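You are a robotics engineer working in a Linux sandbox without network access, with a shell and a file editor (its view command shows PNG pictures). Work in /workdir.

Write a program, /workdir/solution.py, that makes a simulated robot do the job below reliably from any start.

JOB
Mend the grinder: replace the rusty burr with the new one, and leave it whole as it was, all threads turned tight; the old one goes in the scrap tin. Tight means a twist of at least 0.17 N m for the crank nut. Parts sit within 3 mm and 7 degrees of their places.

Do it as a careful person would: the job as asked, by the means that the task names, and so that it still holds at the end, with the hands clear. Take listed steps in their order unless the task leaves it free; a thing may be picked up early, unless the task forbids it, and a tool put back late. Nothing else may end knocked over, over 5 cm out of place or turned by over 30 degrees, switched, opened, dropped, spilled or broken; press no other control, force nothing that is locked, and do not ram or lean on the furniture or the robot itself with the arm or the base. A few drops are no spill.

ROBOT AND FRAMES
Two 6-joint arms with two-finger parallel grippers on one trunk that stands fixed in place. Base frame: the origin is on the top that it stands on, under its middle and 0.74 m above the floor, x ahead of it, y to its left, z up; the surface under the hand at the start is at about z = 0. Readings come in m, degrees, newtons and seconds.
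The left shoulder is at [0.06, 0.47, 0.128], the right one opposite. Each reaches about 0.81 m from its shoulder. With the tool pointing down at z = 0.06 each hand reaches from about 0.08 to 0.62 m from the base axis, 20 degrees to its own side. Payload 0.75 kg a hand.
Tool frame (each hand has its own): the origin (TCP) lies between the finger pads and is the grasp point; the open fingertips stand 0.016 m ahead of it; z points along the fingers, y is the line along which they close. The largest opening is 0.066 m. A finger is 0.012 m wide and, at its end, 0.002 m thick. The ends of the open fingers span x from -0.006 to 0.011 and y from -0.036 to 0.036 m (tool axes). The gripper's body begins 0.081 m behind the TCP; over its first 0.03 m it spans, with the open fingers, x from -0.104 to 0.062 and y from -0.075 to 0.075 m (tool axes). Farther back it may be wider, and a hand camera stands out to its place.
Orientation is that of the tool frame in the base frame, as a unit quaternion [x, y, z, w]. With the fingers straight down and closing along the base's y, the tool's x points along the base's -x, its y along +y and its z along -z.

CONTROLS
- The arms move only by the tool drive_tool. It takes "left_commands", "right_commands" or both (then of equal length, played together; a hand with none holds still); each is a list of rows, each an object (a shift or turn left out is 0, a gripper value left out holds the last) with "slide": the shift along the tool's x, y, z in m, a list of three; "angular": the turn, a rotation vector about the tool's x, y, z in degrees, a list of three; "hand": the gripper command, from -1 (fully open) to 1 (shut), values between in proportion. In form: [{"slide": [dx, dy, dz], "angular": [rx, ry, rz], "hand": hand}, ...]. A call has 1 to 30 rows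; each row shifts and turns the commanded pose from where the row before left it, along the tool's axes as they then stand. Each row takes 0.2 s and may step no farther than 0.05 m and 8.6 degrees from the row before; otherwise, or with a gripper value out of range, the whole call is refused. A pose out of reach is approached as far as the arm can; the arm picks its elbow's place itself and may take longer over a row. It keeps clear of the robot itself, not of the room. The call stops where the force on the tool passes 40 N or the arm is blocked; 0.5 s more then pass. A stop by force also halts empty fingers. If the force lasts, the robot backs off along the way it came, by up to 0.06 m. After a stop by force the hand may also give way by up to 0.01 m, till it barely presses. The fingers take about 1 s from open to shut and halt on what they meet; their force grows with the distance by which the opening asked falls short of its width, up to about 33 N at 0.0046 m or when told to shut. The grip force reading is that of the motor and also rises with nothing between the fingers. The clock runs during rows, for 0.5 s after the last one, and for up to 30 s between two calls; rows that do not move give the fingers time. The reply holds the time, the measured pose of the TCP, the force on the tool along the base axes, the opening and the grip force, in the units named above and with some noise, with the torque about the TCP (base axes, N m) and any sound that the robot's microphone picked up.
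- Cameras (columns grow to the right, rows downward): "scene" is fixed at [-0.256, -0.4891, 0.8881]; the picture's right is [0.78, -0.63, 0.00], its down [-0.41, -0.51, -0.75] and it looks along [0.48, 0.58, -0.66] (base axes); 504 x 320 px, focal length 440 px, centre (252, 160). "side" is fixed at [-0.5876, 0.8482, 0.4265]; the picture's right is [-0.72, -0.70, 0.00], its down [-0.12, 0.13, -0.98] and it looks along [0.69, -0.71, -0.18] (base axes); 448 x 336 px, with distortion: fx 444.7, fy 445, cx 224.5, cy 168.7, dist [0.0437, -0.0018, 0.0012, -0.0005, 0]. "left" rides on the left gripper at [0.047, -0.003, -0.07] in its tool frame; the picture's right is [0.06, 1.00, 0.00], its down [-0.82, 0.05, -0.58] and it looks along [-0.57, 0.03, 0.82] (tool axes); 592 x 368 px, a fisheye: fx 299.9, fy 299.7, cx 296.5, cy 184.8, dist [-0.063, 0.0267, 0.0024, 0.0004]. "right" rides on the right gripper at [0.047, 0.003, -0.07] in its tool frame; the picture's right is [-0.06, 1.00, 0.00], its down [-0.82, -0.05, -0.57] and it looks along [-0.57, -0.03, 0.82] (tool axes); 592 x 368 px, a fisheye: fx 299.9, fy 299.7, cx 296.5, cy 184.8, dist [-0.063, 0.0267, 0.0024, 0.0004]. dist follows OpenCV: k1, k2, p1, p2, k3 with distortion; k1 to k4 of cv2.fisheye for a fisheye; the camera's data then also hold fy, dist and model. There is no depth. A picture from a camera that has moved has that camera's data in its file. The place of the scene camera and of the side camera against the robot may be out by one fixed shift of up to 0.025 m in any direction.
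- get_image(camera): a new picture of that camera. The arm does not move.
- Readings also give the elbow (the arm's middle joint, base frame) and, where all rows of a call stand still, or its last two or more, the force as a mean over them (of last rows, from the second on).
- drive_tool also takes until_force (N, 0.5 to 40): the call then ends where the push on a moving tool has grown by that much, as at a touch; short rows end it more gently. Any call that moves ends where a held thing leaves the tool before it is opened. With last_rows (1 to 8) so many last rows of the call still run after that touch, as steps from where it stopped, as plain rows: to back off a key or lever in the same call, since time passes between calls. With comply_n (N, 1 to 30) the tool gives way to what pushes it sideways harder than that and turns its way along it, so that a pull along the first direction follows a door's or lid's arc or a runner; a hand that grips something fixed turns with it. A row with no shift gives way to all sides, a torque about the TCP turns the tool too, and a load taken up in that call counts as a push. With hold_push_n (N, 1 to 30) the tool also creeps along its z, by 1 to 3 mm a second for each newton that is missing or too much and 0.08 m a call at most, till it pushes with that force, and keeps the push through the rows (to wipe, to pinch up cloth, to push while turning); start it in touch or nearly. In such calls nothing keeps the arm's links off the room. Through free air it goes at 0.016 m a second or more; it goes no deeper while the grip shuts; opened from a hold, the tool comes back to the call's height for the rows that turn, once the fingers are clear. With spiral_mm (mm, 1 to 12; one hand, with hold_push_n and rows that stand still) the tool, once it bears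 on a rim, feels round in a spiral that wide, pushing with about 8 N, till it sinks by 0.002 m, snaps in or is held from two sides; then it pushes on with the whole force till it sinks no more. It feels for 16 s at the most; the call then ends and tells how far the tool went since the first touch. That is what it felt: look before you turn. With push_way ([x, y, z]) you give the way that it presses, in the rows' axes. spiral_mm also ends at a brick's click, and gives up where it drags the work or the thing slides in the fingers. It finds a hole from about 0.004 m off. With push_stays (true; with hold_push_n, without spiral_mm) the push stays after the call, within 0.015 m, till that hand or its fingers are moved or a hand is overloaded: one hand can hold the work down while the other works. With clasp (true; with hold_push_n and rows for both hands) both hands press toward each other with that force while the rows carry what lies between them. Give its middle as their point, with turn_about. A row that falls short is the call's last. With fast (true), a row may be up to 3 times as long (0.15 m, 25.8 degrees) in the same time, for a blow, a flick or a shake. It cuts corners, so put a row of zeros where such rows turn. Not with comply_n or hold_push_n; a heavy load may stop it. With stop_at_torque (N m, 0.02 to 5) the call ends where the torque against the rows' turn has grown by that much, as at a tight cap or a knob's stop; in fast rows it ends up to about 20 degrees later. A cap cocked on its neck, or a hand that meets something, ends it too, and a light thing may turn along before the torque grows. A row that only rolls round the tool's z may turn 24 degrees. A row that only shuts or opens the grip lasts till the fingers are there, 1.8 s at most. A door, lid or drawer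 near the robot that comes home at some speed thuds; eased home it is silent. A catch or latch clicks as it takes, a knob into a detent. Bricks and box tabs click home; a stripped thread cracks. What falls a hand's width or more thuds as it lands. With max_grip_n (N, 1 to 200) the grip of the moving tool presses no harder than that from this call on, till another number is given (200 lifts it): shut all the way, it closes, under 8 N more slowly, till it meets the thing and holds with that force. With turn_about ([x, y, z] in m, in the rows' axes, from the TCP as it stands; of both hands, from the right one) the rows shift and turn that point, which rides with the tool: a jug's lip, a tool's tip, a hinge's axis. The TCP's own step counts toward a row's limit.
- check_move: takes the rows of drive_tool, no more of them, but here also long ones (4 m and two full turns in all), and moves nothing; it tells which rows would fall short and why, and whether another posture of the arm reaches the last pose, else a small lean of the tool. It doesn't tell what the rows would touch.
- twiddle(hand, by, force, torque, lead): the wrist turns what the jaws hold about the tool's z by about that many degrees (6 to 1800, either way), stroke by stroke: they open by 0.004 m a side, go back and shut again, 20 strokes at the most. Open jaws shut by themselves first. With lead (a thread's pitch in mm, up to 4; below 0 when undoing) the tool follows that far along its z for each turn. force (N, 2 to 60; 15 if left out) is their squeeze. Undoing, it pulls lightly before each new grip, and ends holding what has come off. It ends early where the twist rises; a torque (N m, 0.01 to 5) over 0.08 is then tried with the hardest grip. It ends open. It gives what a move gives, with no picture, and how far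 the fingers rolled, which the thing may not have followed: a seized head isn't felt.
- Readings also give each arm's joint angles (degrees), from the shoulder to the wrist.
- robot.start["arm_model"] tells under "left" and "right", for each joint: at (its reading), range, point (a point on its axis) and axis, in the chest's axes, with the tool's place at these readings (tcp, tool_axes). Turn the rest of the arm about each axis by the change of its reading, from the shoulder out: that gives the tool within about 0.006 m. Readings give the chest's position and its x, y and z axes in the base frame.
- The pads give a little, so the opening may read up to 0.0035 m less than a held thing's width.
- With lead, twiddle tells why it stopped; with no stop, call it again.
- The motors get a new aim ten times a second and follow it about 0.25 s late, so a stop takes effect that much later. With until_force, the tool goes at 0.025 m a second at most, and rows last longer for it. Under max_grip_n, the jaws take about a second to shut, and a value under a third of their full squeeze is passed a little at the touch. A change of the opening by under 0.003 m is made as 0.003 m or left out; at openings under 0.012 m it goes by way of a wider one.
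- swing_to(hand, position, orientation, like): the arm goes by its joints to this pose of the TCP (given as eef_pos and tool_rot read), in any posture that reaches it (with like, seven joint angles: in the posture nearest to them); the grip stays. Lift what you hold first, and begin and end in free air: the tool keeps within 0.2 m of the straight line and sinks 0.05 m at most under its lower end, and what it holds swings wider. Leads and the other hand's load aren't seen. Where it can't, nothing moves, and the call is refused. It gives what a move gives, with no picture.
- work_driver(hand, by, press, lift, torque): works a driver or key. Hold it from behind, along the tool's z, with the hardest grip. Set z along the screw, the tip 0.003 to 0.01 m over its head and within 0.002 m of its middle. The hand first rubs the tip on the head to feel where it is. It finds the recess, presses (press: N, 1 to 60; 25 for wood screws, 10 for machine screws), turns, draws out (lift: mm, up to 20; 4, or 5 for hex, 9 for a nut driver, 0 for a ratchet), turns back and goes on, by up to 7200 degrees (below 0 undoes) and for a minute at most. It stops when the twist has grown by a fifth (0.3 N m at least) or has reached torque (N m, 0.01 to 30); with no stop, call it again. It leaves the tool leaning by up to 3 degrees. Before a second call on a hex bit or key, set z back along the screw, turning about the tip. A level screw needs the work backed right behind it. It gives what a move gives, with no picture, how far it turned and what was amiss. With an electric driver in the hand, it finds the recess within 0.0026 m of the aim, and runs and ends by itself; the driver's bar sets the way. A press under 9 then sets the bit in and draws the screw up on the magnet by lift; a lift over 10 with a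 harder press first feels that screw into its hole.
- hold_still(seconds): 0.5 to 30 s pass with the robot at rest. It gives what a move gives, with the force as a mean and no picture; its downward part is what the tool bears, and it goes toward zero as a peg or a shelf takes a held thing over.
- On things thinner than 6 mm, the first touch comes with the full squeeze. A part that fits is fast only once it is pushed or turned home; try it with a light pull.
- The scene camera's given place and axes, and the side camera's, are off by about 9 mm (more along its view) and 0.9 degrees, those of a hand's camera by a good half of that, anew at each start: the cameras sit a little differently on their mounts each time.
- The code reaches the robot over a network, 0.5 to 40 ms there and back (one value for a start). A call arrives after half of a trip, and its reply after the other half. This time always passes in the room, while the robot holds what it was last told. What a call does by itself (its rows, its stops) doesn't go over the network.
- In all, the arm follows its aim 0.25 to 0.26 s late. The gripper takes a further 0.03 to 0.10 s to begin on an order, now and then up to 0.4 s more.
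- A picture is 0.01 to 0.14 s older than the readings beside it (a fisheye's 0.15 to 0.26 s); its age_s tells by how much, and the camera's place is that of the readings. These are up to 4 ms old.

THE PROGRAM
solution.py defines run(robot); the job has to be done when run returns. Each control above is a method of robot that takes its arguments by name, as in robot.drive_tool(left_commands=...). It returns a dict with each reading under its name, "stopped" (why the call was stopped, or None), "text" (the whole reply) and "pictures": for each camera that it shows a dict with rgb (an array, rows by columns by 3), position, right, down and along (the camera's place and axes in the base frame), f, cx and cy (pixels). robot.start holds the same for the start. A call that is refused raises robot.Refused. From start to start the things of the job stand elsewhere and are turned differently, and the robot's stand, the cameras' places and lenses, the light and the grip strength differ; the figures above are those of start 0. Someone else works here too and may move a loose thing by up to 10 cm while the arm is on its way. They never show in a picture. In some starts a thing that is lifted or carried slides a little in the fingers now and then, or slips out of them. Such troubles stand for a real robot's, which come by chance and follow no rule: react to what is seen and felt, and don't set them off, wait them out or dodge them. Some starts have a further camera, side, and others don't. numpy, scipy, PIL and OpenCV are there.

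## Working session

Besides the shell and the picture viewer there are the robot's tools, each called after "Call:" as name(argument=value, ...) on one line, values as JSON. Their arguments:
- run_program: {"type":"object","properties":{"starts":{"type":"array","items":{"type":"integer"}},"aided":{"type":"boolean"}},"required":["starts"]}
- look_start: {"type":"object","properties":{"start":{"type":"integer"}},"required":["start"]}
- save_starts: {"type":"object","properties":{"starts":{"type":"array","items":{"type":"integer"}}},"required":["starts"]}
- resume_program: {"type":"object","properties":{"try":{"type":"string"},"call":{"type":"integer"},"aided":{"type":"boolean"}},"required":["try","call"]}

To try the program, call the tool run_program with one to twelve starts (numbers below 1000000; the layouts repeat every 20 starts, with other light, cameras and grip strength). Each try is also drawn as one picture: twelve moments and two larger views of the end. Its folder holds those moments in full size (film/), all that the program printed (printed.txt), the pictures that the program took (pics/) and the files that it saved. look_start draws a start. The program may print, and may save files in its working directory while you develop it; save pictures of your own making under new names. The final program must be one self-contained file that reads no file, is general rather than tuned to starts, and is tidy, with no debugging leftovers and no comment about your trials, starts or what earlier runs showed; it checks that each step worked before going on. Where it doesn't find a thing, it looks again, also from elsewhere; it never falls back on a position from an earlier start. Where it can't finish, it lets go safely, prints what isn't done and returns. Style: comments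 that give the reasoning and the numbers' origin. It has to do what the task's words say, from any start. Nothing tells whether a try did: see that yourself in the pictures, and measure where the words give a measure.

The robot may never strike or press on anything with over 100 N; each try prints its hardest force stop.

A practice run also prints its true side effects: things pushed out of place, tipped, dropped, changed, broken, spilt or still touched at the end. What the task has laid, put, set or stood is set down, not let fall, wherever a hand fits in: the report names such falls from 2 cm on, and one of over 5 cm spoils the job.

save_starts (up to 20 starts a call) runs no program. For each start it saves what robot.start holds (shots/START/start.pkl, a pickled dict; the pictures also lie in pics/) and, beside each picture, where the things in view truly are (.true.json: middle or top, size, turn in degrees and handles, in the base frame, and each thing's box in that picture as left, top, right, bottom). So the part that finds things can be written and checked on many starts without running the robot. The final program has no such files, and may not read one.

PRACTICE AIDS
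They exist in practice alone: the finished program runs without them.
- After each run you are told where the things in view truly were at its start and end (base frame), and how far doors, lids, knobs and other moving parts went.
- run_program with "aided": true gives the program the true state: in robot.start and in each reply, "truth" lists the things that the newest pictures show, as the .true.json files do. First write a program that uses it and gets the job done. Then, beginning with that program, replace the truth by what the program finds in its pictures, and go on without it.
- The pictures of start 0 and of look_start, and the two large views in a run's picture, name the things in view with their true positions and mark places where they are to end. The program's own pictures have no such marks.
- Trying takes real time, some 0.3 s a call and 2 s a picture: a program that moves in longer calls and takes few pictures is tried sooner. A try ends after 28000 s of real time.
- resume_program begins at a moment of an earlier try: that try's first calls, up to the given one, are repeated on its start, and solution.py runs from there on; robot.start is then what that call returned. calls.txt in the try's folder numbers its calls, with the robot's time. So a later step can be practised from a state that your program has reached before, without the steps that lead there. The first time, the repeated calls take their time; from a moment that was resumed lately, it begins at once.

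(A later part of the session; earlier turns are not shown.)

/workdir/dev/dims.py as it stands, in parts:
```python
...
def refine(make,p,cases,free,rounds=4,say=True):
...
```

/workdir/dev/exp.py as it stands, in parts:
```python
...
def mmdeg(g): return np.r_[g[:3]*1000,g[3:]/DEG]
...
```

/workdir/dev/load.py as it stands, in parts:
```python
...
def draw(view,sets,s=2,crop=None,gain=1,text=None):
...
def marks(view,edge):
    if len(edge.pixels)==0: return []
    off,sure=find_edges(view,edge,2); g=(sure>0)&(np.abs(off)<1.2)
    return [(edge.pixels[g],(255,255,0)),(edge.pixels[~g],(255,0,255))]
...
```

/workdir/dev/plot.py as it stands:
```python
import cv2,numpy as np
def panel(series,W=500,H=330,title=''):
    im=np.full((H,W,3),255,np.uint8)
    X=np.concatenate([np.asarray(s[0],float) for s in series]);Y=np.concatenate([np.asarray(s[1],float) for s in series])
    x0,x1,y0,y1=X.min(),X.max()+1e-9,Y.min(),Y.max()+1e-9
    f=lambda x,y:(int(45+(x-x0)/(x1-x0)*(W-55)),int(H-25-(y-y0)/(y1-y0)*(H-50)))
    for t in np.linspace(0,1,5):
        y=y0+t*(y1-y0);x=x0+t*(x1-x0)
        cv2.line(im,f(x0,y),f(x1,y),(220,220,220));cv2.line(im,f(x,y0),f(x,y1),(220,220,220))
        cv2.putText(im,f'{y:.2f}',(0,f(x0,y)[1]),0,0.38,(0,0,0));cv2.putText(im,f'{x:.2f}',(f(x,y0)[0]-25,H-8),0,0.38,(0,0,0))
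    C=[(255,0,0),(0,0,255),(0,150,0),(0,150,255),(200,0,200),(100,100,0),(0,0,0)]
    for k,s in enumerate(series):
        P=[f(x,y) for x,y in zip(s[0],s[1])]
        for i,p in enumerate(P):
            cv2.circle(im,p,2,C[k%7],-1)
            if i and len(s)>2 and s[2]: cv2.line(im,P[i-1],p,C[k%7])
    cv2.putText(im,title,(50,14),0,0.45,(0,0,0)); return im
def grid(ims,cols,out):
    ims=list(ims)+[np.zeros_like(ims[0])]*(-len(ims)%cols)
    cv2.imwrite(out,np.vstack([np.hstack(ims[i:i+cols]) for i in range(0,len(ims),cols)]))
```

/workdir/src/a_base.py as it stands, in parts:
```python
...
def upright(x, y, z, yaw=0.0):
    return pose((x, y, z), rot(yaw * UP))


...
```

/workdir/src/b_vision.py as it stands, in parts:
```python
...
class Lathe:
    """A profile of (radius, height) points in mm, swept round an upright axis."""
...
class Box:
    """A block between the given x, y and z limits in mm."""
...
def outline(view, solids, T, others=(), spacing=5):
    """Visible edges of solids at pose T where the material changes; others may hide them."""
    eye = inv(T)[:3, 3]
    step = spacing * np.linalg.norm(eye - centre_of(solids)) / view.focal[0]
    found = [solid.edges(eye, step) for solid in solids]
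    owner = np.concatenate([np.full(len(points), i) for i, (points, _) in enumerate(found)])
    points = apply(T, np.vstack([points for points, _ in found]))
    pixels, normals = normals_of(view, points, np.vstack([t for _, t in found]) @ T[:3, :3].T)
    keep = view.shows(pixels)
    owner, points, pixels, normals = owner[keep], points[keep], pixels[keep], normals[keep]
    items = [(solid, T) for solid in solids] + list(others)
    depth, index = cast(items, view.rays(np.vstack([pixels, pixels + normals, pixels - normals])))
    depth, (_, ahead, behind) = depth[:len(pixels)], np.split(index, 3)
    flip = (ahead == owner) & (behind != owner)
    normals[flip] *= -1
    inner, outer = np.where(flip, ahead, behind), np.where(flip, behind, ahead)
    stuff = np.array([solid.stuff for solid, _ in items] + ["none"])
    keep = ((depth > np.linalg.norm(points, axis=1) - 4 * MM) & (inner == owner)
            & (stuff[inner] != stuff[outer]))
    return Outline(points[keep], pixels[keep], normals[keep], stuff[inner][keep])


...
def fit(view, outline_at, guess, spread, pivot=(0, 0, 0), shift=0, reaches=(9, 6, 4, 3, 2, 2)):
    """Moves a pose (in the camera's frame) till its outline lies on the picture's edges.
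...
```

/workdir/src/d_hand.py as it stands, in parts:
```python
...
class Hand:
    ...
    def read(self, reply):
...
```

View /workdir/v/a.png

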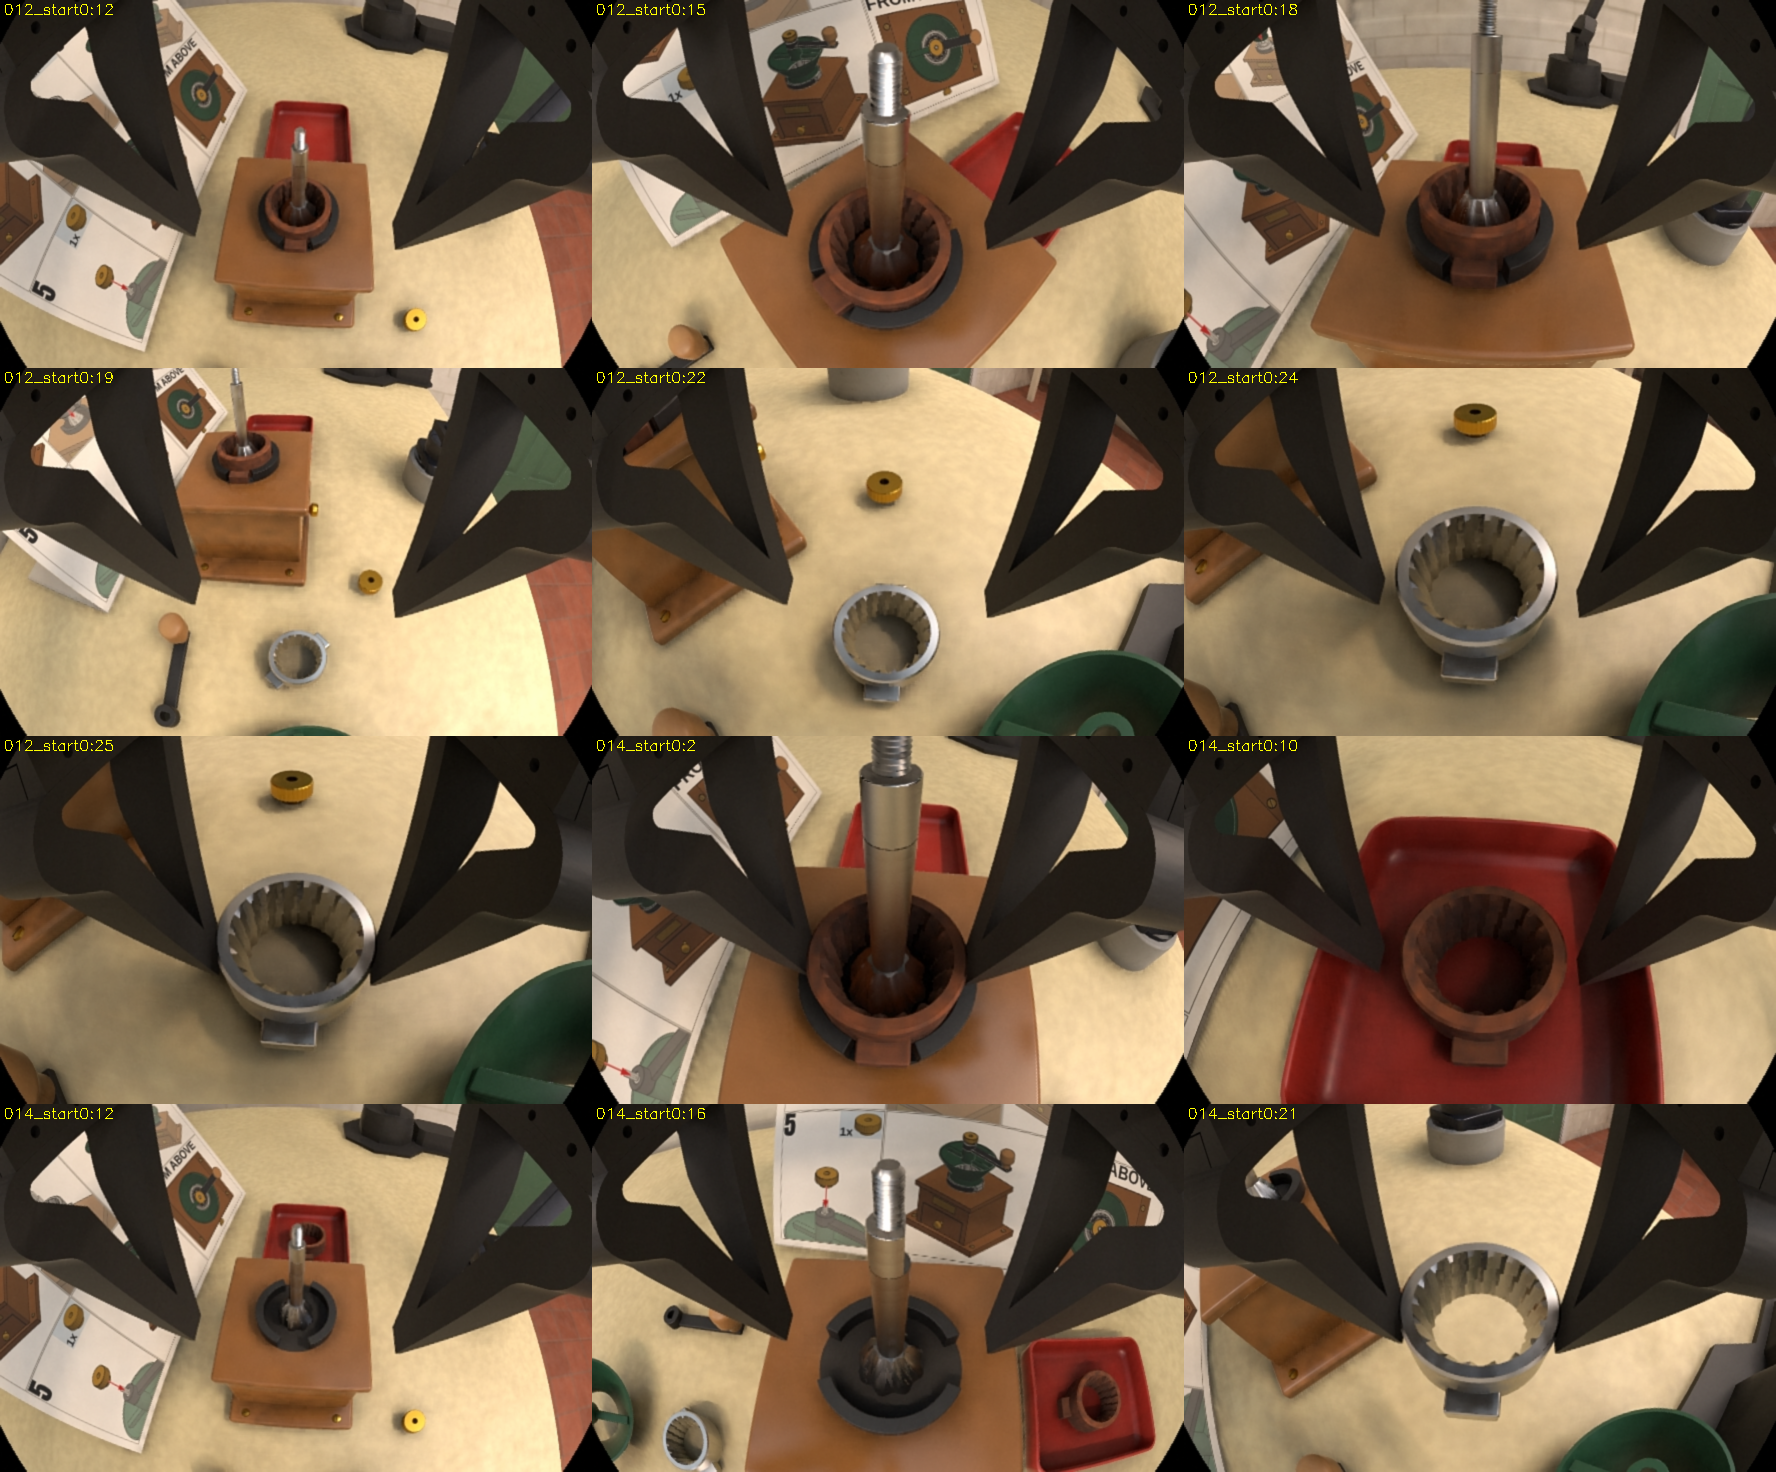

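```bash
cd /workdir; python3 - <<'E'
import re
s=open('src/b_vision.py').read()
s=s.replace('''            & (stuff[inner] != stuff[outer]))''','''            & (stuff[inner] != stuff[outer]) & (stuff[inner] != "mirror"))''')
open('src/b_vision.py','w').write(s)
E
cat > /tmp/a.py <<'E'
import sys; sys.path.insert(0,'/workdir/dev')
from dims import *
V,eye,G=pickle.load(open('/tmp/V.pkl','rb'))
print(G, eye)
def make(p):
    body=[Box("wood", (-p['w'], p['w']), (-p['w'], p['w']), (p['wl'], 97)),
    Box("wood", (-p['b'], p['b']), (-p['b'], p['b']), (10, p['wl'])),
    Box("wood", (-p['fx'], p['fx']), (-p['fy'], p['fy']), (0, p['fz']))]
    seat=[Lathe("black", [(p['sr'], 97), (p['sr'], p['sz']), (26, p['sz']),(26,97)], rims=[0, 1])]
    ears=lambda st:[Box(st,(-p['ew'],p['ew']),(24,p['er']),(97,p['ez'])),Box(st,(-p['ew'],p['ew']),(-p['er'],-24),(97,p['ez']))]
    rust=[Lathe("rust",[(p['r'],97),(p['r'],119),(p['ri'],119),(p['rb'],97)],rims=[0,1,3])]+ears('rust')
    new=[Lathe("steel",[(p['r'],p['ch']),(p['r'],119),(p['ri'],119)],rims=[0,1,2]),Lathe("mirror",[(p['r'],97),(p['r'],p['ch'])],rims=[]),Lathe("mirror",[(p['ri'],119),(p['rb'],97)],rims=[])]+[Box('steel',(-p['ew'],p['ew']),y,(p['ez']-1,p['ez'])) for y in ((24,p['er']),(-p['er'],-24))]+[Box('mirror',(-p['ew'],p['ew']),y,(97,p['ez']-1)) for y in ((24,p['er']),(-p['er'],-24))]
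    return dict(body=body+seat,bodyrust=body+seat+rust,rust=rust,new=new)
p=dict(w=60.2,wl=89.2,b=54.5,fx=60.8,fy=77,fz=10,sr=32,sz=106.5,ew=8,er=32,ez=106,r=25,ri=20.5,rb=16,ch=118)
tight=[.0015]*3+[.5*DEG]*3
cases=[]
for r,idx,key in (('012_start0',range(12,19),'bodyrust'),('010_start0',range(36,43),'bodyrust'),('014_start0',range(12,19),'body')):
    for i in idx:
        v=V[r][i][0]; cases.append([v,inv(v.T)@G,[],(0,0,.1),tight,key])
p=refine(make,p,cases,['w','wl','b','fx','fy','fz','sr','sz','r','ez','ew','er'])
cases2=[]
for i in range(19,25):
    v=V['012_start0'][i][0]; cases2.append([v,inv(v.T)@upright(.186,.257,-.097,(46+90)*DEG),[],(0,0,.11),[.002]*3+[.7*DEG]*3,'new'])
p=refine(make,p,cases2,['ri','ch','ez','ew','er'])
ims=[]
for c in cases[:6]+cases[14:17]+cases2:
    v,T,_,pv,sp,key=c; S=make(p)[key]
    f=fit(v,lambda T:outline(v,S,T,[],3),T,sp,pivot=pv); e=outline(v,S,f.T,[],3)
    print(key,round(f.share,2),f.count, mmdeg(gap(T,f.T)) if 0 else '')
    ims.append(draw(v,marks(v,e),s=2,crop=(150,100,450,368)))
grid(ims,3,'/workdir/v/a.png')
E
python3 /tmp/a.py
```

```text
[[1.   0.   0.   0.24]
 [0.   1.   0.   0.1 ]
 [0.   0.   1.   0.  ]
 [0.   0.   0.   1.  ]] [[ 0.07 -0.82 -0.57  0.05]
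 [ 1.    0.06  0.04 -0.  ]
 [-0.   -0.57  0.82 -0.07]
 [ 0.    0.    0.    1.  ]]
{'w': (np.float64(60.57), np.float64(0.09)), 'wl': (np.float64(88.88), np.float64(0.22)), 'b': (np.float64(54.78), np.float64(0.09)), 'fx': (np.float64(60.9), np.float64(0.27)), 'fy': (np.float64(77.2), np.float64(0.23)), 'fz': (np.float64(14.52), np.float64(1.2)), 'sr': (np.float64(31.91), np.float64(0.05)), 'sz': (np.float64(108.17), np.float64(0.08)), 'r': (np.float64(25.64), np.float64(0.05)), 'ez': (np.float64(105.25), np.float64(0.73)), 'ew': (np.float64(8.29), np.float64(0.1)), 'er': (np.float64(31.79), np.float64(0.08))} [np.float64(0.84), np.float64(0.71), np.float64(0.66), np.float64(0.64), np.float64(0.61), np.float64(0.71), np.float64(0.83), np.float64(0.8), np.float64(0.76), np.float64(0.68), np.float64(0.65), np.float64(0.6), np.float64(0.71), np.float64(0.82), np.float64(0.95), np.float64(0.95), np.float64(0.89), np.float64(0.82), np.float64(0.81), np.float64(0.87), np.float64(0.92)]
{'ri': (np.float64(21.09), np.float64(0.03)), 'ch': (np.float64(118.58), np.float64(0.08)), 'ez': (np.float64(105.87), np.float64(0.22)), 'ew': (np.float64(8.66), np.float64(0.05)), 'er': (np.float64(32.9), np.float64(0.05))} [np.float64(0.84), np.float64(0.85), np.float64(0.85), np.float64(0.88), np.float64(0.88), np.float64(0.72)]
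bodyrust 0.84 358 
bodyrust 0.71 322 
bodyrust 0.64 356 
bodyrust 0.6 346 
bodyrust 0.58 320 
bodyrust 0.66 390 
body 0.95 342 
body 0.95 280 
body 0.89 333 
new 0.85 169 
new 0.86 250 
new 0.84 300 
new 0.89 326 
new 0.85 393 
new 0.71 398 
```

View /workdir/v/a.png

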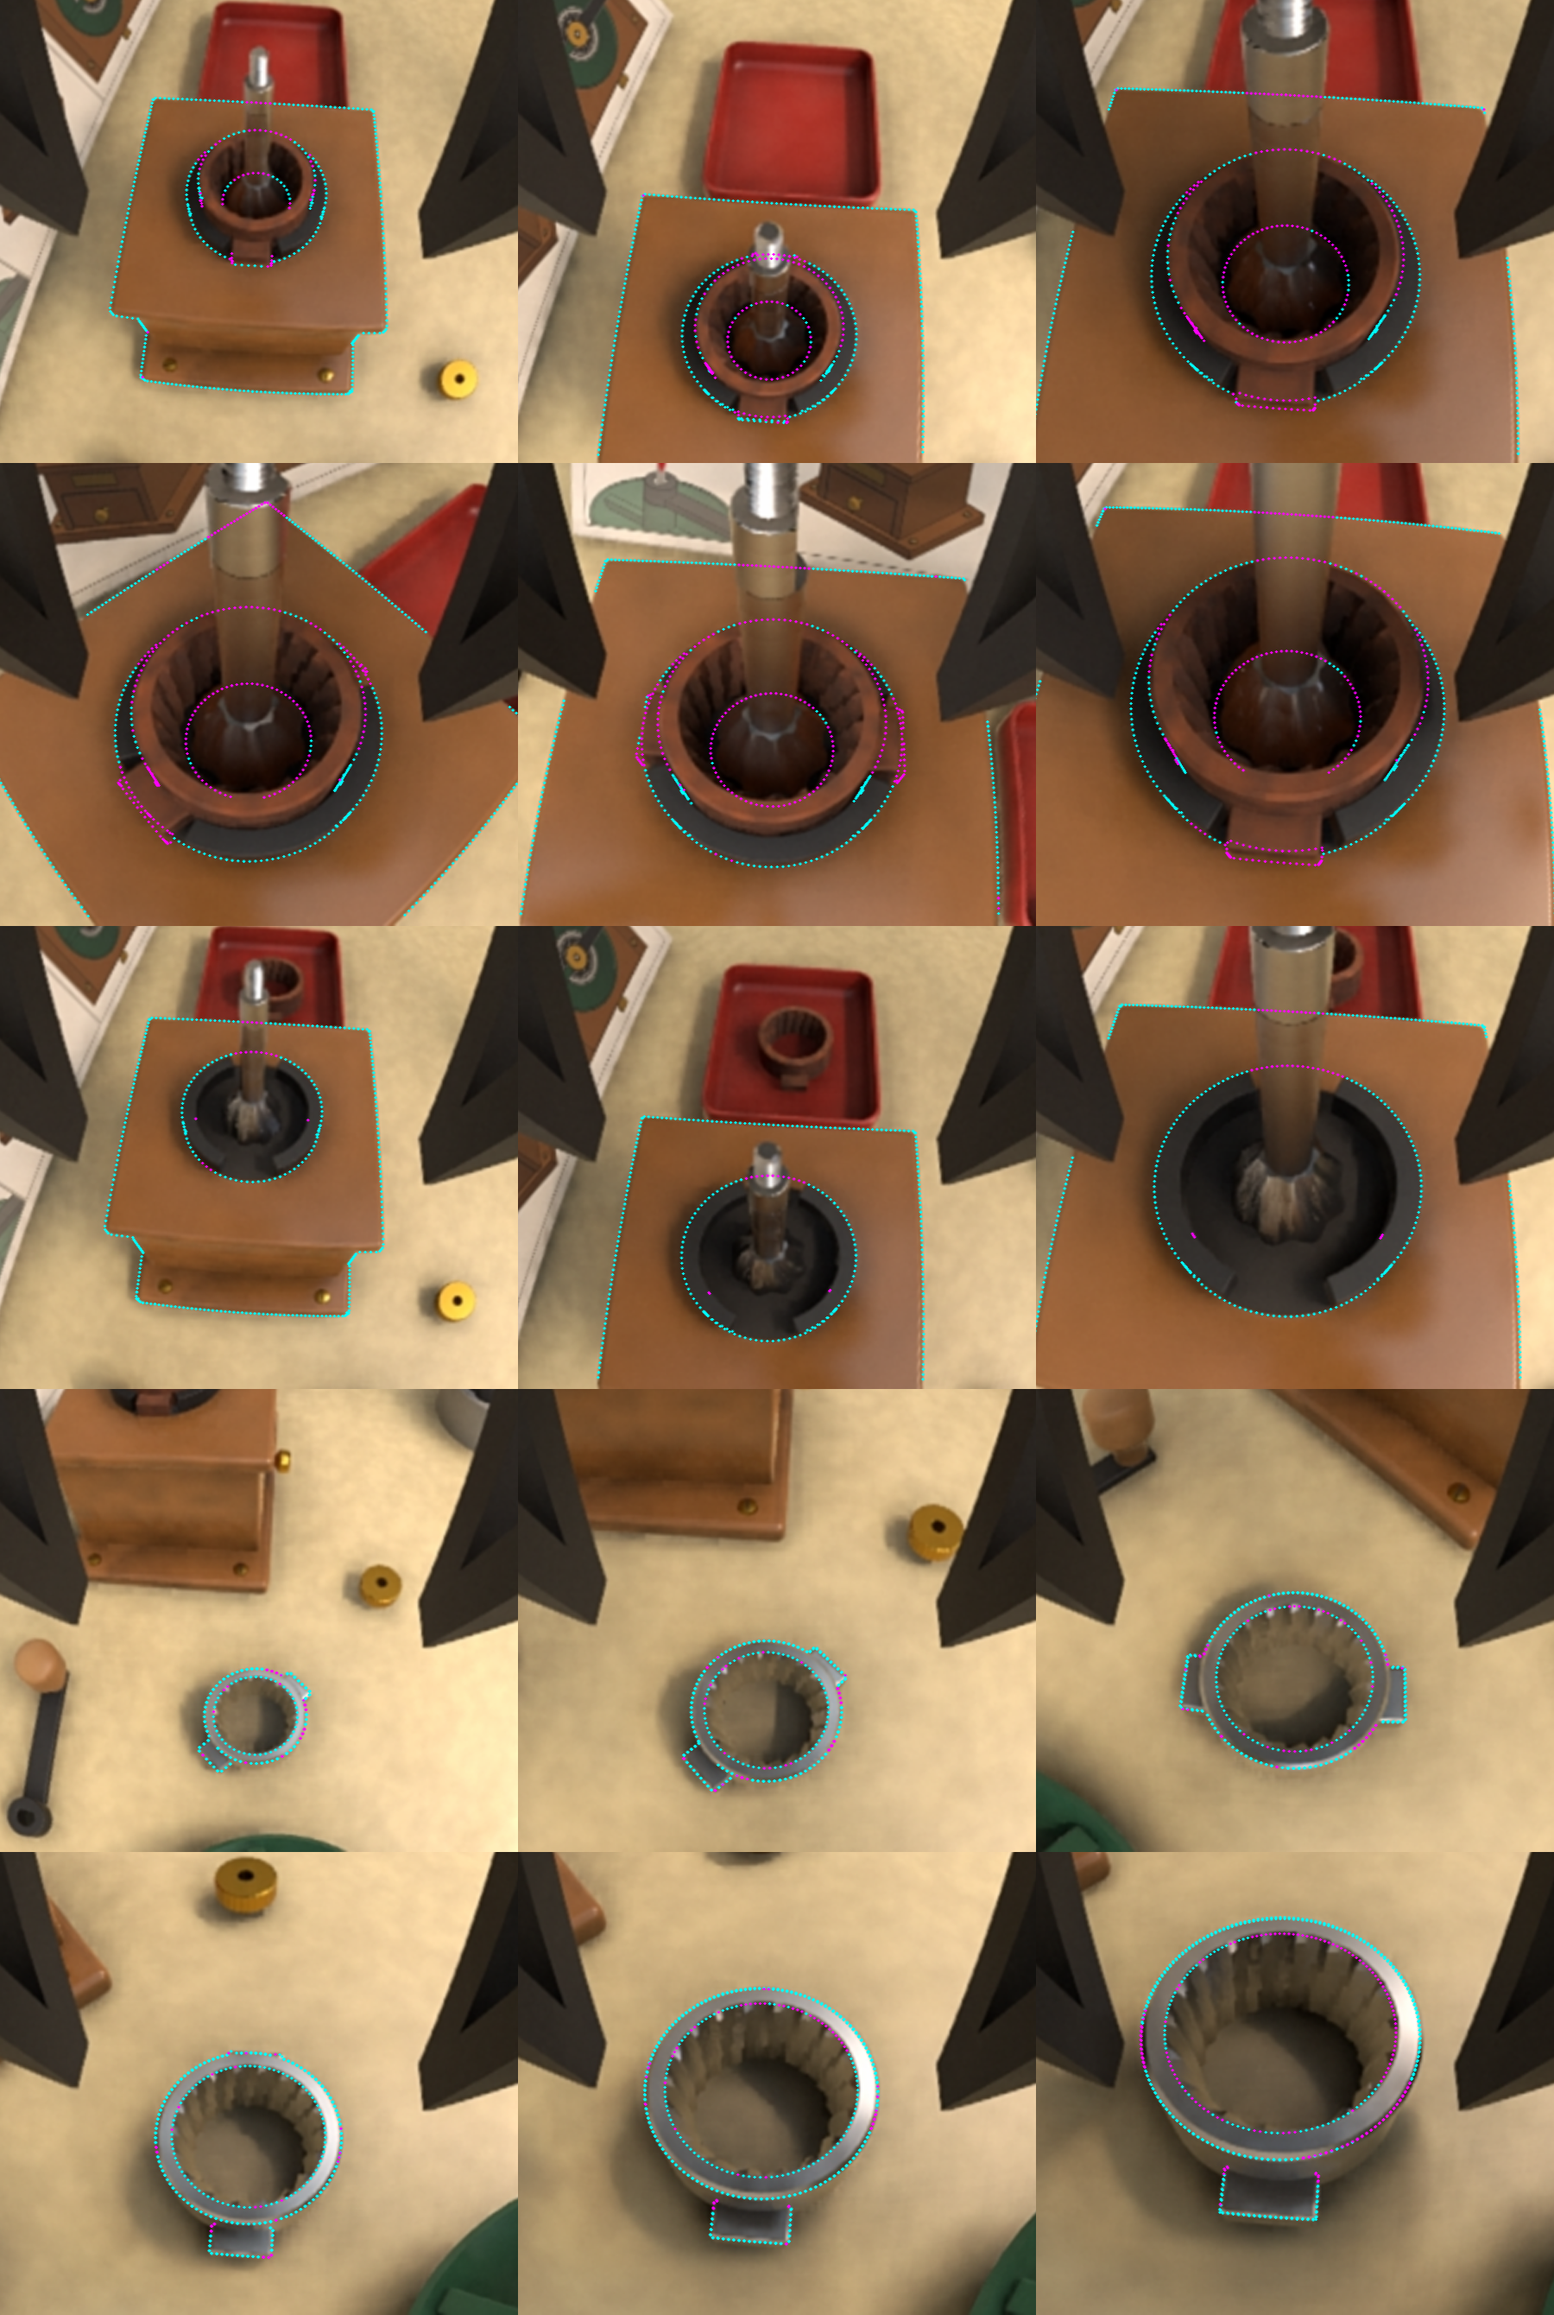

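```bash
cd /workdir; cut -c1-190 runs/015_start0/out.txt; ls runs/015_start0; cat runs/015_start0/printed.txt | tail; python3 - <<'E'
import pickle,numpy as np
s=pickle.load(open('/workdir/shots/0/start.pkl','rb'))
for k,v in s['arm_model']['left'].items(): print(k,v)
print([k for k in s])
E
```

```text
[66] obs [-0.08  0.05  0.29  0.12  0.11 -0.09] 0.91 229
[66] held [ 2.88  0.09 19.33] 0.8055555555555556 29
[66] [0.24 0.1  0.2 ]
[74] hover [-0.08  0.01 16.37 -0.29 -0.19] -27.6 0.0236 [ 0.2 -0.5  2. ] 0.08 
[75] z14 [-0.7   0.89 13.75  0.23  0.06] -27.6 0.0236 [ 0.6 -0.7  3.3] 0.07 
[76] z12 [-0.39  0.63 12.26  0.36  0.13] -27.6 0.0236 [-1.7  1.4  1.3] 0.09 
[77] z10 [ 0.19 -0.45 11.07  0.25  0.06] -27.6 0.0236 [-0.8 -1.1  3. ] 0.07 
[78] z8 [ 0.36 -0.61  7.26  0.17  0.  ] -27.6 0.0236 [ 2.3 -6.1  2.2] 0.02 
[79] z6 [-0.02 -0.31  5.07  0.27  0.07] -27.6 0.0236 [ 2.  -6.6  2.3] 0.04 
[80] z4 [ 0.03 -0.26  5.05  0.02  0.09] -27.7 0.0234 [ 3.  -8.4  4.5] 0.06 
[81] z2 [ 0.01 -0.22  5.   -0.22 -0.04] -27.7 0.0234 [ 2.8 -7.6  5.6] 0.04 
[82] truth [('crank nut', ([0.245, 0.1, 0.194], 160.0, 0))]
[82] CHECKPOINT nut_on
[86] stroke [ 1.15  1.55  1.32 -0.14 -0.21] -158.9 0.0236 [ 0.7 -2.   0. ] 0.1 
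[87] truth [('crank nut', ([0.245, 0.1, 0.194], -157.0, 0))]
[92] stroke [ 0.28  2.64  0.47 -0.01  0.18] -159.4 0.023 [ 1.2 -2.4 -0.3] 0.11 
[93] truth [('crank nut', ([0.245, 0.1, 0.193], -116.0, 0))]
[98] stroke [ 0.87  2.05  0.24 -0.15 -0.17] -159.0 0.0238 [-1.4  1.8  0.5] 0.13 
[99] truth [('crank nut', ([0.245, 0.1, 0.192], -75.0, 0))]
[104] stroke [ 0.01  2.64 -0.35 -0.02  0.15] -158.9 0.0236 [ 1.5 -4.   2.9] 0.09 
[105] truth [('crank nut', ([0.245, 0.1, 0.191], -33.0, 0))]
[110] stroke [ 0.7   2.18 -1.23 -0.03 -0.11] -159.3 0.0232 [ 1.3 -3.4  0.9] 0.1 
[111] truth [('crank nut', ([0.245, 0.1, 0.19], 7.0, 0))]
[117] stroke [ 0.37  2.59 -1.72  0.11 -0.07] -159.2 0.0238 [-0.9  1.8  0. ] 0.1 
[118] truth [('crank nut', ([0.245, 0.1, 0.189], 48.0, 0))]
[124] stroke [ 0.69  2.82 -2.42  0.04 -0.07] -110.1 0.0232 [-0.6  2.2 -0.4] -0.36 stopped in row 7 (left hand): the torque grew by the amount asked; the commanded pose is now the measured on
[125] truth [('crank nut', ([0.245, 0.1, 0.188], 143.0, 0))]
[125] CHECKPOINT nut_down
[129] step [ 0.67  2.6  -2.34 -0.03  0.  ] 59.6 0.0238 [-1.4  1.1  0. ] 0.39 
[130] step [ 0.46  2.61 -2.38  0.02  0.04] 57.5 0.0238 [-1.   1.8 -0.4] 0.38 
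[131] step [ 0.7   2.57 -2.36 -0.08 -0.01] 55.8 0.0238 [ 0.7 -2.2  3. ] 0.35 
[132] step [ 0.46  2.58 -2.36  0.01  0.09] 53.3 0.0238 [-1.3  2.5 -0.5] 0.37 
[133] step [ 0.66  2.47 -2.37 -0.08  0.07] 51.5 0.0238 [ 1.2 -2.9  3.8] 0.29 
[134] step [ 0.56  2.59 -2.36 -0.01  0.07] 49.5 0.0238 [-1.5  2.6 -0.2] 0.27 
[135] step [ 0.66  2.49 -2.39 -0.06  0.08] 47.4 0.0238 [ 1.1 -3.4  4.8] 0.26 
[136] step [ 0.46  2.51 -2.4  -0.08  0.11] 45.2 0.0236 [-1.7  1.7 -0.5] 0.23 
[137] step [ 0.55  2.43 -2.4  -0.11  0.09] 43.2 0.0234 [ 1.1 -4.1  3.8] 0.2 
[138] step [ 0.42  2.49 -2.41 -0.07  0.19] 41.3 0.0234 [-1.2  2.  -0.5] 0.24 
[139] truth [('crank nut', ([0.245, 0.1, 0.188], 140.0, 0))]
[140] step [ 0.64  2.41 -2.38 -0.13  0.08] 39.2 0.0232 [ 1.2 -4.3  4.6] 0.26 
[141] step [ 0.36  2.5  -2.41 -0.07  0.19] 37.3 0.0232 [-1.2  2.2  0.5] 0.31 
[142] step [ 0.24  2.53 -2.37 -0.09  0.19] 35.6 0.0232 [ 0.8 -3.3  3.6] 0.4 
[143] step [ 0.14  2.62 -2.38 -0.07  0.18] 33.8 0.0232 [ 0.9 -4.2  3.5] 0.41 
[144] step [-0.15  2.71 -2.35 -0.01  0.21] 31.6 0.0232 [ 1.1 -3.2  0.8] 0.4 
[145] step [-0.24  2.78 -2.34 -0.    0.25] 30.0 0.0232 [-0.9 -3.7  0.7] 0.41 
[146] step [-0.34  2.8  -2.37  0.02  0.29] 27.8 0.0232 [-2.1 -0.7  1.9] 0.49 
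[147] step [-0.49  2.87 -2.35  0.03  0.21] 25.7 0.0232 [-2.   1.9  0.7] 0.44 
[148] step [-0.77  3.07 -2.34  0.11  0.23] 23.8 0.0232 [-3.3  2.2  0.6] 0.47 
[149] step [-1.01  3.4  -2.38  0.24  0.32] 21.5 0.0234 [-3.5  3.7 -0.9] 0.42 
[150] truth [('crank nut', ([0.245, 0.1, 0.188], 133.0, 0))]
[151] step [-1.2   3.61 -2.37  0.32  0.33] 19.7 0.0236 [-2.9  2.7  0.4] 0.47 
[152] step [-1.39  3.9  -2.44  0.41  0.34] 17.7 0.0236 [-3.   4.3  0.6] 0.4 
[153] step [-1.61  4.23 -2.51  0.47  0.35] 15.5 0.0236 [-2.   0.9  4.2] 0.44 
[154] step [-1.69  4.6  -2.42  0.51  0.37] 13.6 0.0236 [-0.9 -2.7  5.1] 0.29 
[155] step [-1.93  5.06 -2.47  0.64  0.28] 11.4 0.0234 [-4.   3.7  1.6] 0.26 
[156] step [-2.03  5.44 -2.36  0.72  0.3 ] 9.5 0.0232 [-3.6  4.8  1.8] 0.25 
[157] step [-2.09  5.82 -2.33  0.81  0.27] 7.4 0.023 [-4.8  6.3  1.1] 0.3 
[158] step [-2.11  6.14 -2.14  0.88  0.26] 5.6 0.023 [-3.7  5.9  0.6] 0.36 
[159] step [-2.2   6.54 -2.25  0.98  0.38] 3.6 0.0229 [-4.7  7.6  0.9] 0.36 
[160] step [-2.19  6.72 -2.43  1.02  0.41] 1.7 0.0229 [-2.3  2.4  6.8] 0.38 
[161] truth [('crank nut', ([0.245, 0.1, 0.188], 131.0, 0))]
[162] back [-2.28  6.71 -2.43  1.03  0.41] 1.8 0.0229 [-3.7  5.3  3.1] -0.2 
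[163] back [-2.17  6.51 -2.45  0.96  0.39] 4.0 0.0229 [-3.2  5.6  2. ] -0.33 
[164] back [-2.3   6.4  -2.53  1.    0.26] 5.8 0.0229 [-2.3  4.6  2.5] -0.38 
[165] back [-2.67  6.6  -2.52  1.09  0.28] 8.2 0.0227 [-3.2  7.4  3. ] -0.29 
[166] back [-3.07  6.63 -2.52  1.16  0.38] 9.8 0.0227 [-5.4 12.7  0.5] -0.34 
[167] back [-3.48  6.75 -2.44  1.25  0.43] 12.0 0.0225 [-3.4  7.2  1.9] -0.24 
[168] back [-3.84  7.05 -2.33  1.33  0.24] 14.1 0.0223 [-2.   5.7  3.8] -0.3 
[169] back [-4.41  7.21 -2.31  1.39  0.3 ] 16.2 0.022 [-3.7  7.9  4. ] -0.28 
[170] back [-4.5   7.14 -2.32  1.4   0.27] 17.8 0.022 [-3.7  7.3  4.5] -0.3 
[171] back [-4.87  7.21 -2.33  1.45  0.28] 19.8 0.0218 [-3.1  6.4  4.9] -0.34 
[172] back [-5.25  7.17 -2.33  1.47  0.34] 21.6 0.0218 [-5.2  9.4  1.2] -0.34 
[173] back [-5.53  7.   -2.25  1.47  0.36] 23.5 0.0218 [-4.5  9.   3.5] -0.37 
[174] back [-5.74  6.88 -2.23  1.47  0.2 ] 26.2 0.0218 [-5.2 12.  -0.3] -0.33 
[175] back [-5.76  6.59 -2.31  1.43  0.27] 28.0 0.0218 [-4.5  7.6  3.6] -0.34 
[176] truth [('crank nut', ([0.245, 0.1, 0.188], 140.0, 0))]
calls.txt
ck_nut_down.pkl
ck_nut_on.pkl
film
film.png
log.pkl
out.txt
pics
printed.txt
solution.py
at [48.8, -1.73, 0.01, 66.35, 0.07, 116.41, 48.65]
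range [[-175.0, 175.0], [-104.0, 70.0], [0.0, 0.0], [2.0, 178.0], [-175.0, 175.0], [-105.0, 126.0], [-175.0, 175.0]]
point [[0.06, 0.47, -0.048], [0.06, 0.47, 0.0], [0.06, 0.47, 0.0], [0.0932, 0.432, 0.3017], [0.2123, 0.2961, 0.3874], [0.2718, 0.2281, 0.4303], [0.2705, 0.2295, 0.3256]]
axis [[0.0, 0.0, -1.0], [0.7524, 0.6587, 0.0], [0.0, 0.0, 0.0], [0.7524, 0.6587, 0.0], [-0.5952, 0.6797, -0.4286], [0.7527, 0.6584, -0.0011], [0.0126, -0.0128, 0.9998]]
slides [False, False, False, False, False, False, False]
tcp [0.2693, 0.2307, 0.2306]
tool_axes [[-0.9999, 0.0021, 0.0119], [0.0023, 0.9999, 0.0128], [-0.0118, 0.0128, -0.9998]]
['stopped', 'text', 't', 'left_eef_pos', 'left_tool_rot', 'left_wrist_force', 'left_ft_torque', 'left_gripper_width', 'left_gripper_force', 'left_joint angles', 'left_elbow', 'right_eef_pos', 'right_tool_rot', 'right_wrist_force', 'right_ft_torque', 'right_gripper_width', 'right_gripper_force', 'right_joint angles', 'right_elbow', 'chest position', 'chest axes', 'pictures', 'arm_model']
```

```bash
cd /workdir; cat > /tmp/b.py <<'E'
import sys; sys.path.insert(0,'/workdir/dev')
from load import *
V,eye,G=pickle.load(open('/tmp/V.pkl','rb'))
ims=[draw(V['010_start0'][i][0],[],s=1,text=f'{i}') for i in (0,2,4,7,10,13,15,17,20,22,25,27,29,31,33)]
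grid(ims,3,'/workdir/v/a.png')
E
python3 /tmp/b.py
```

```text
(no output)
```

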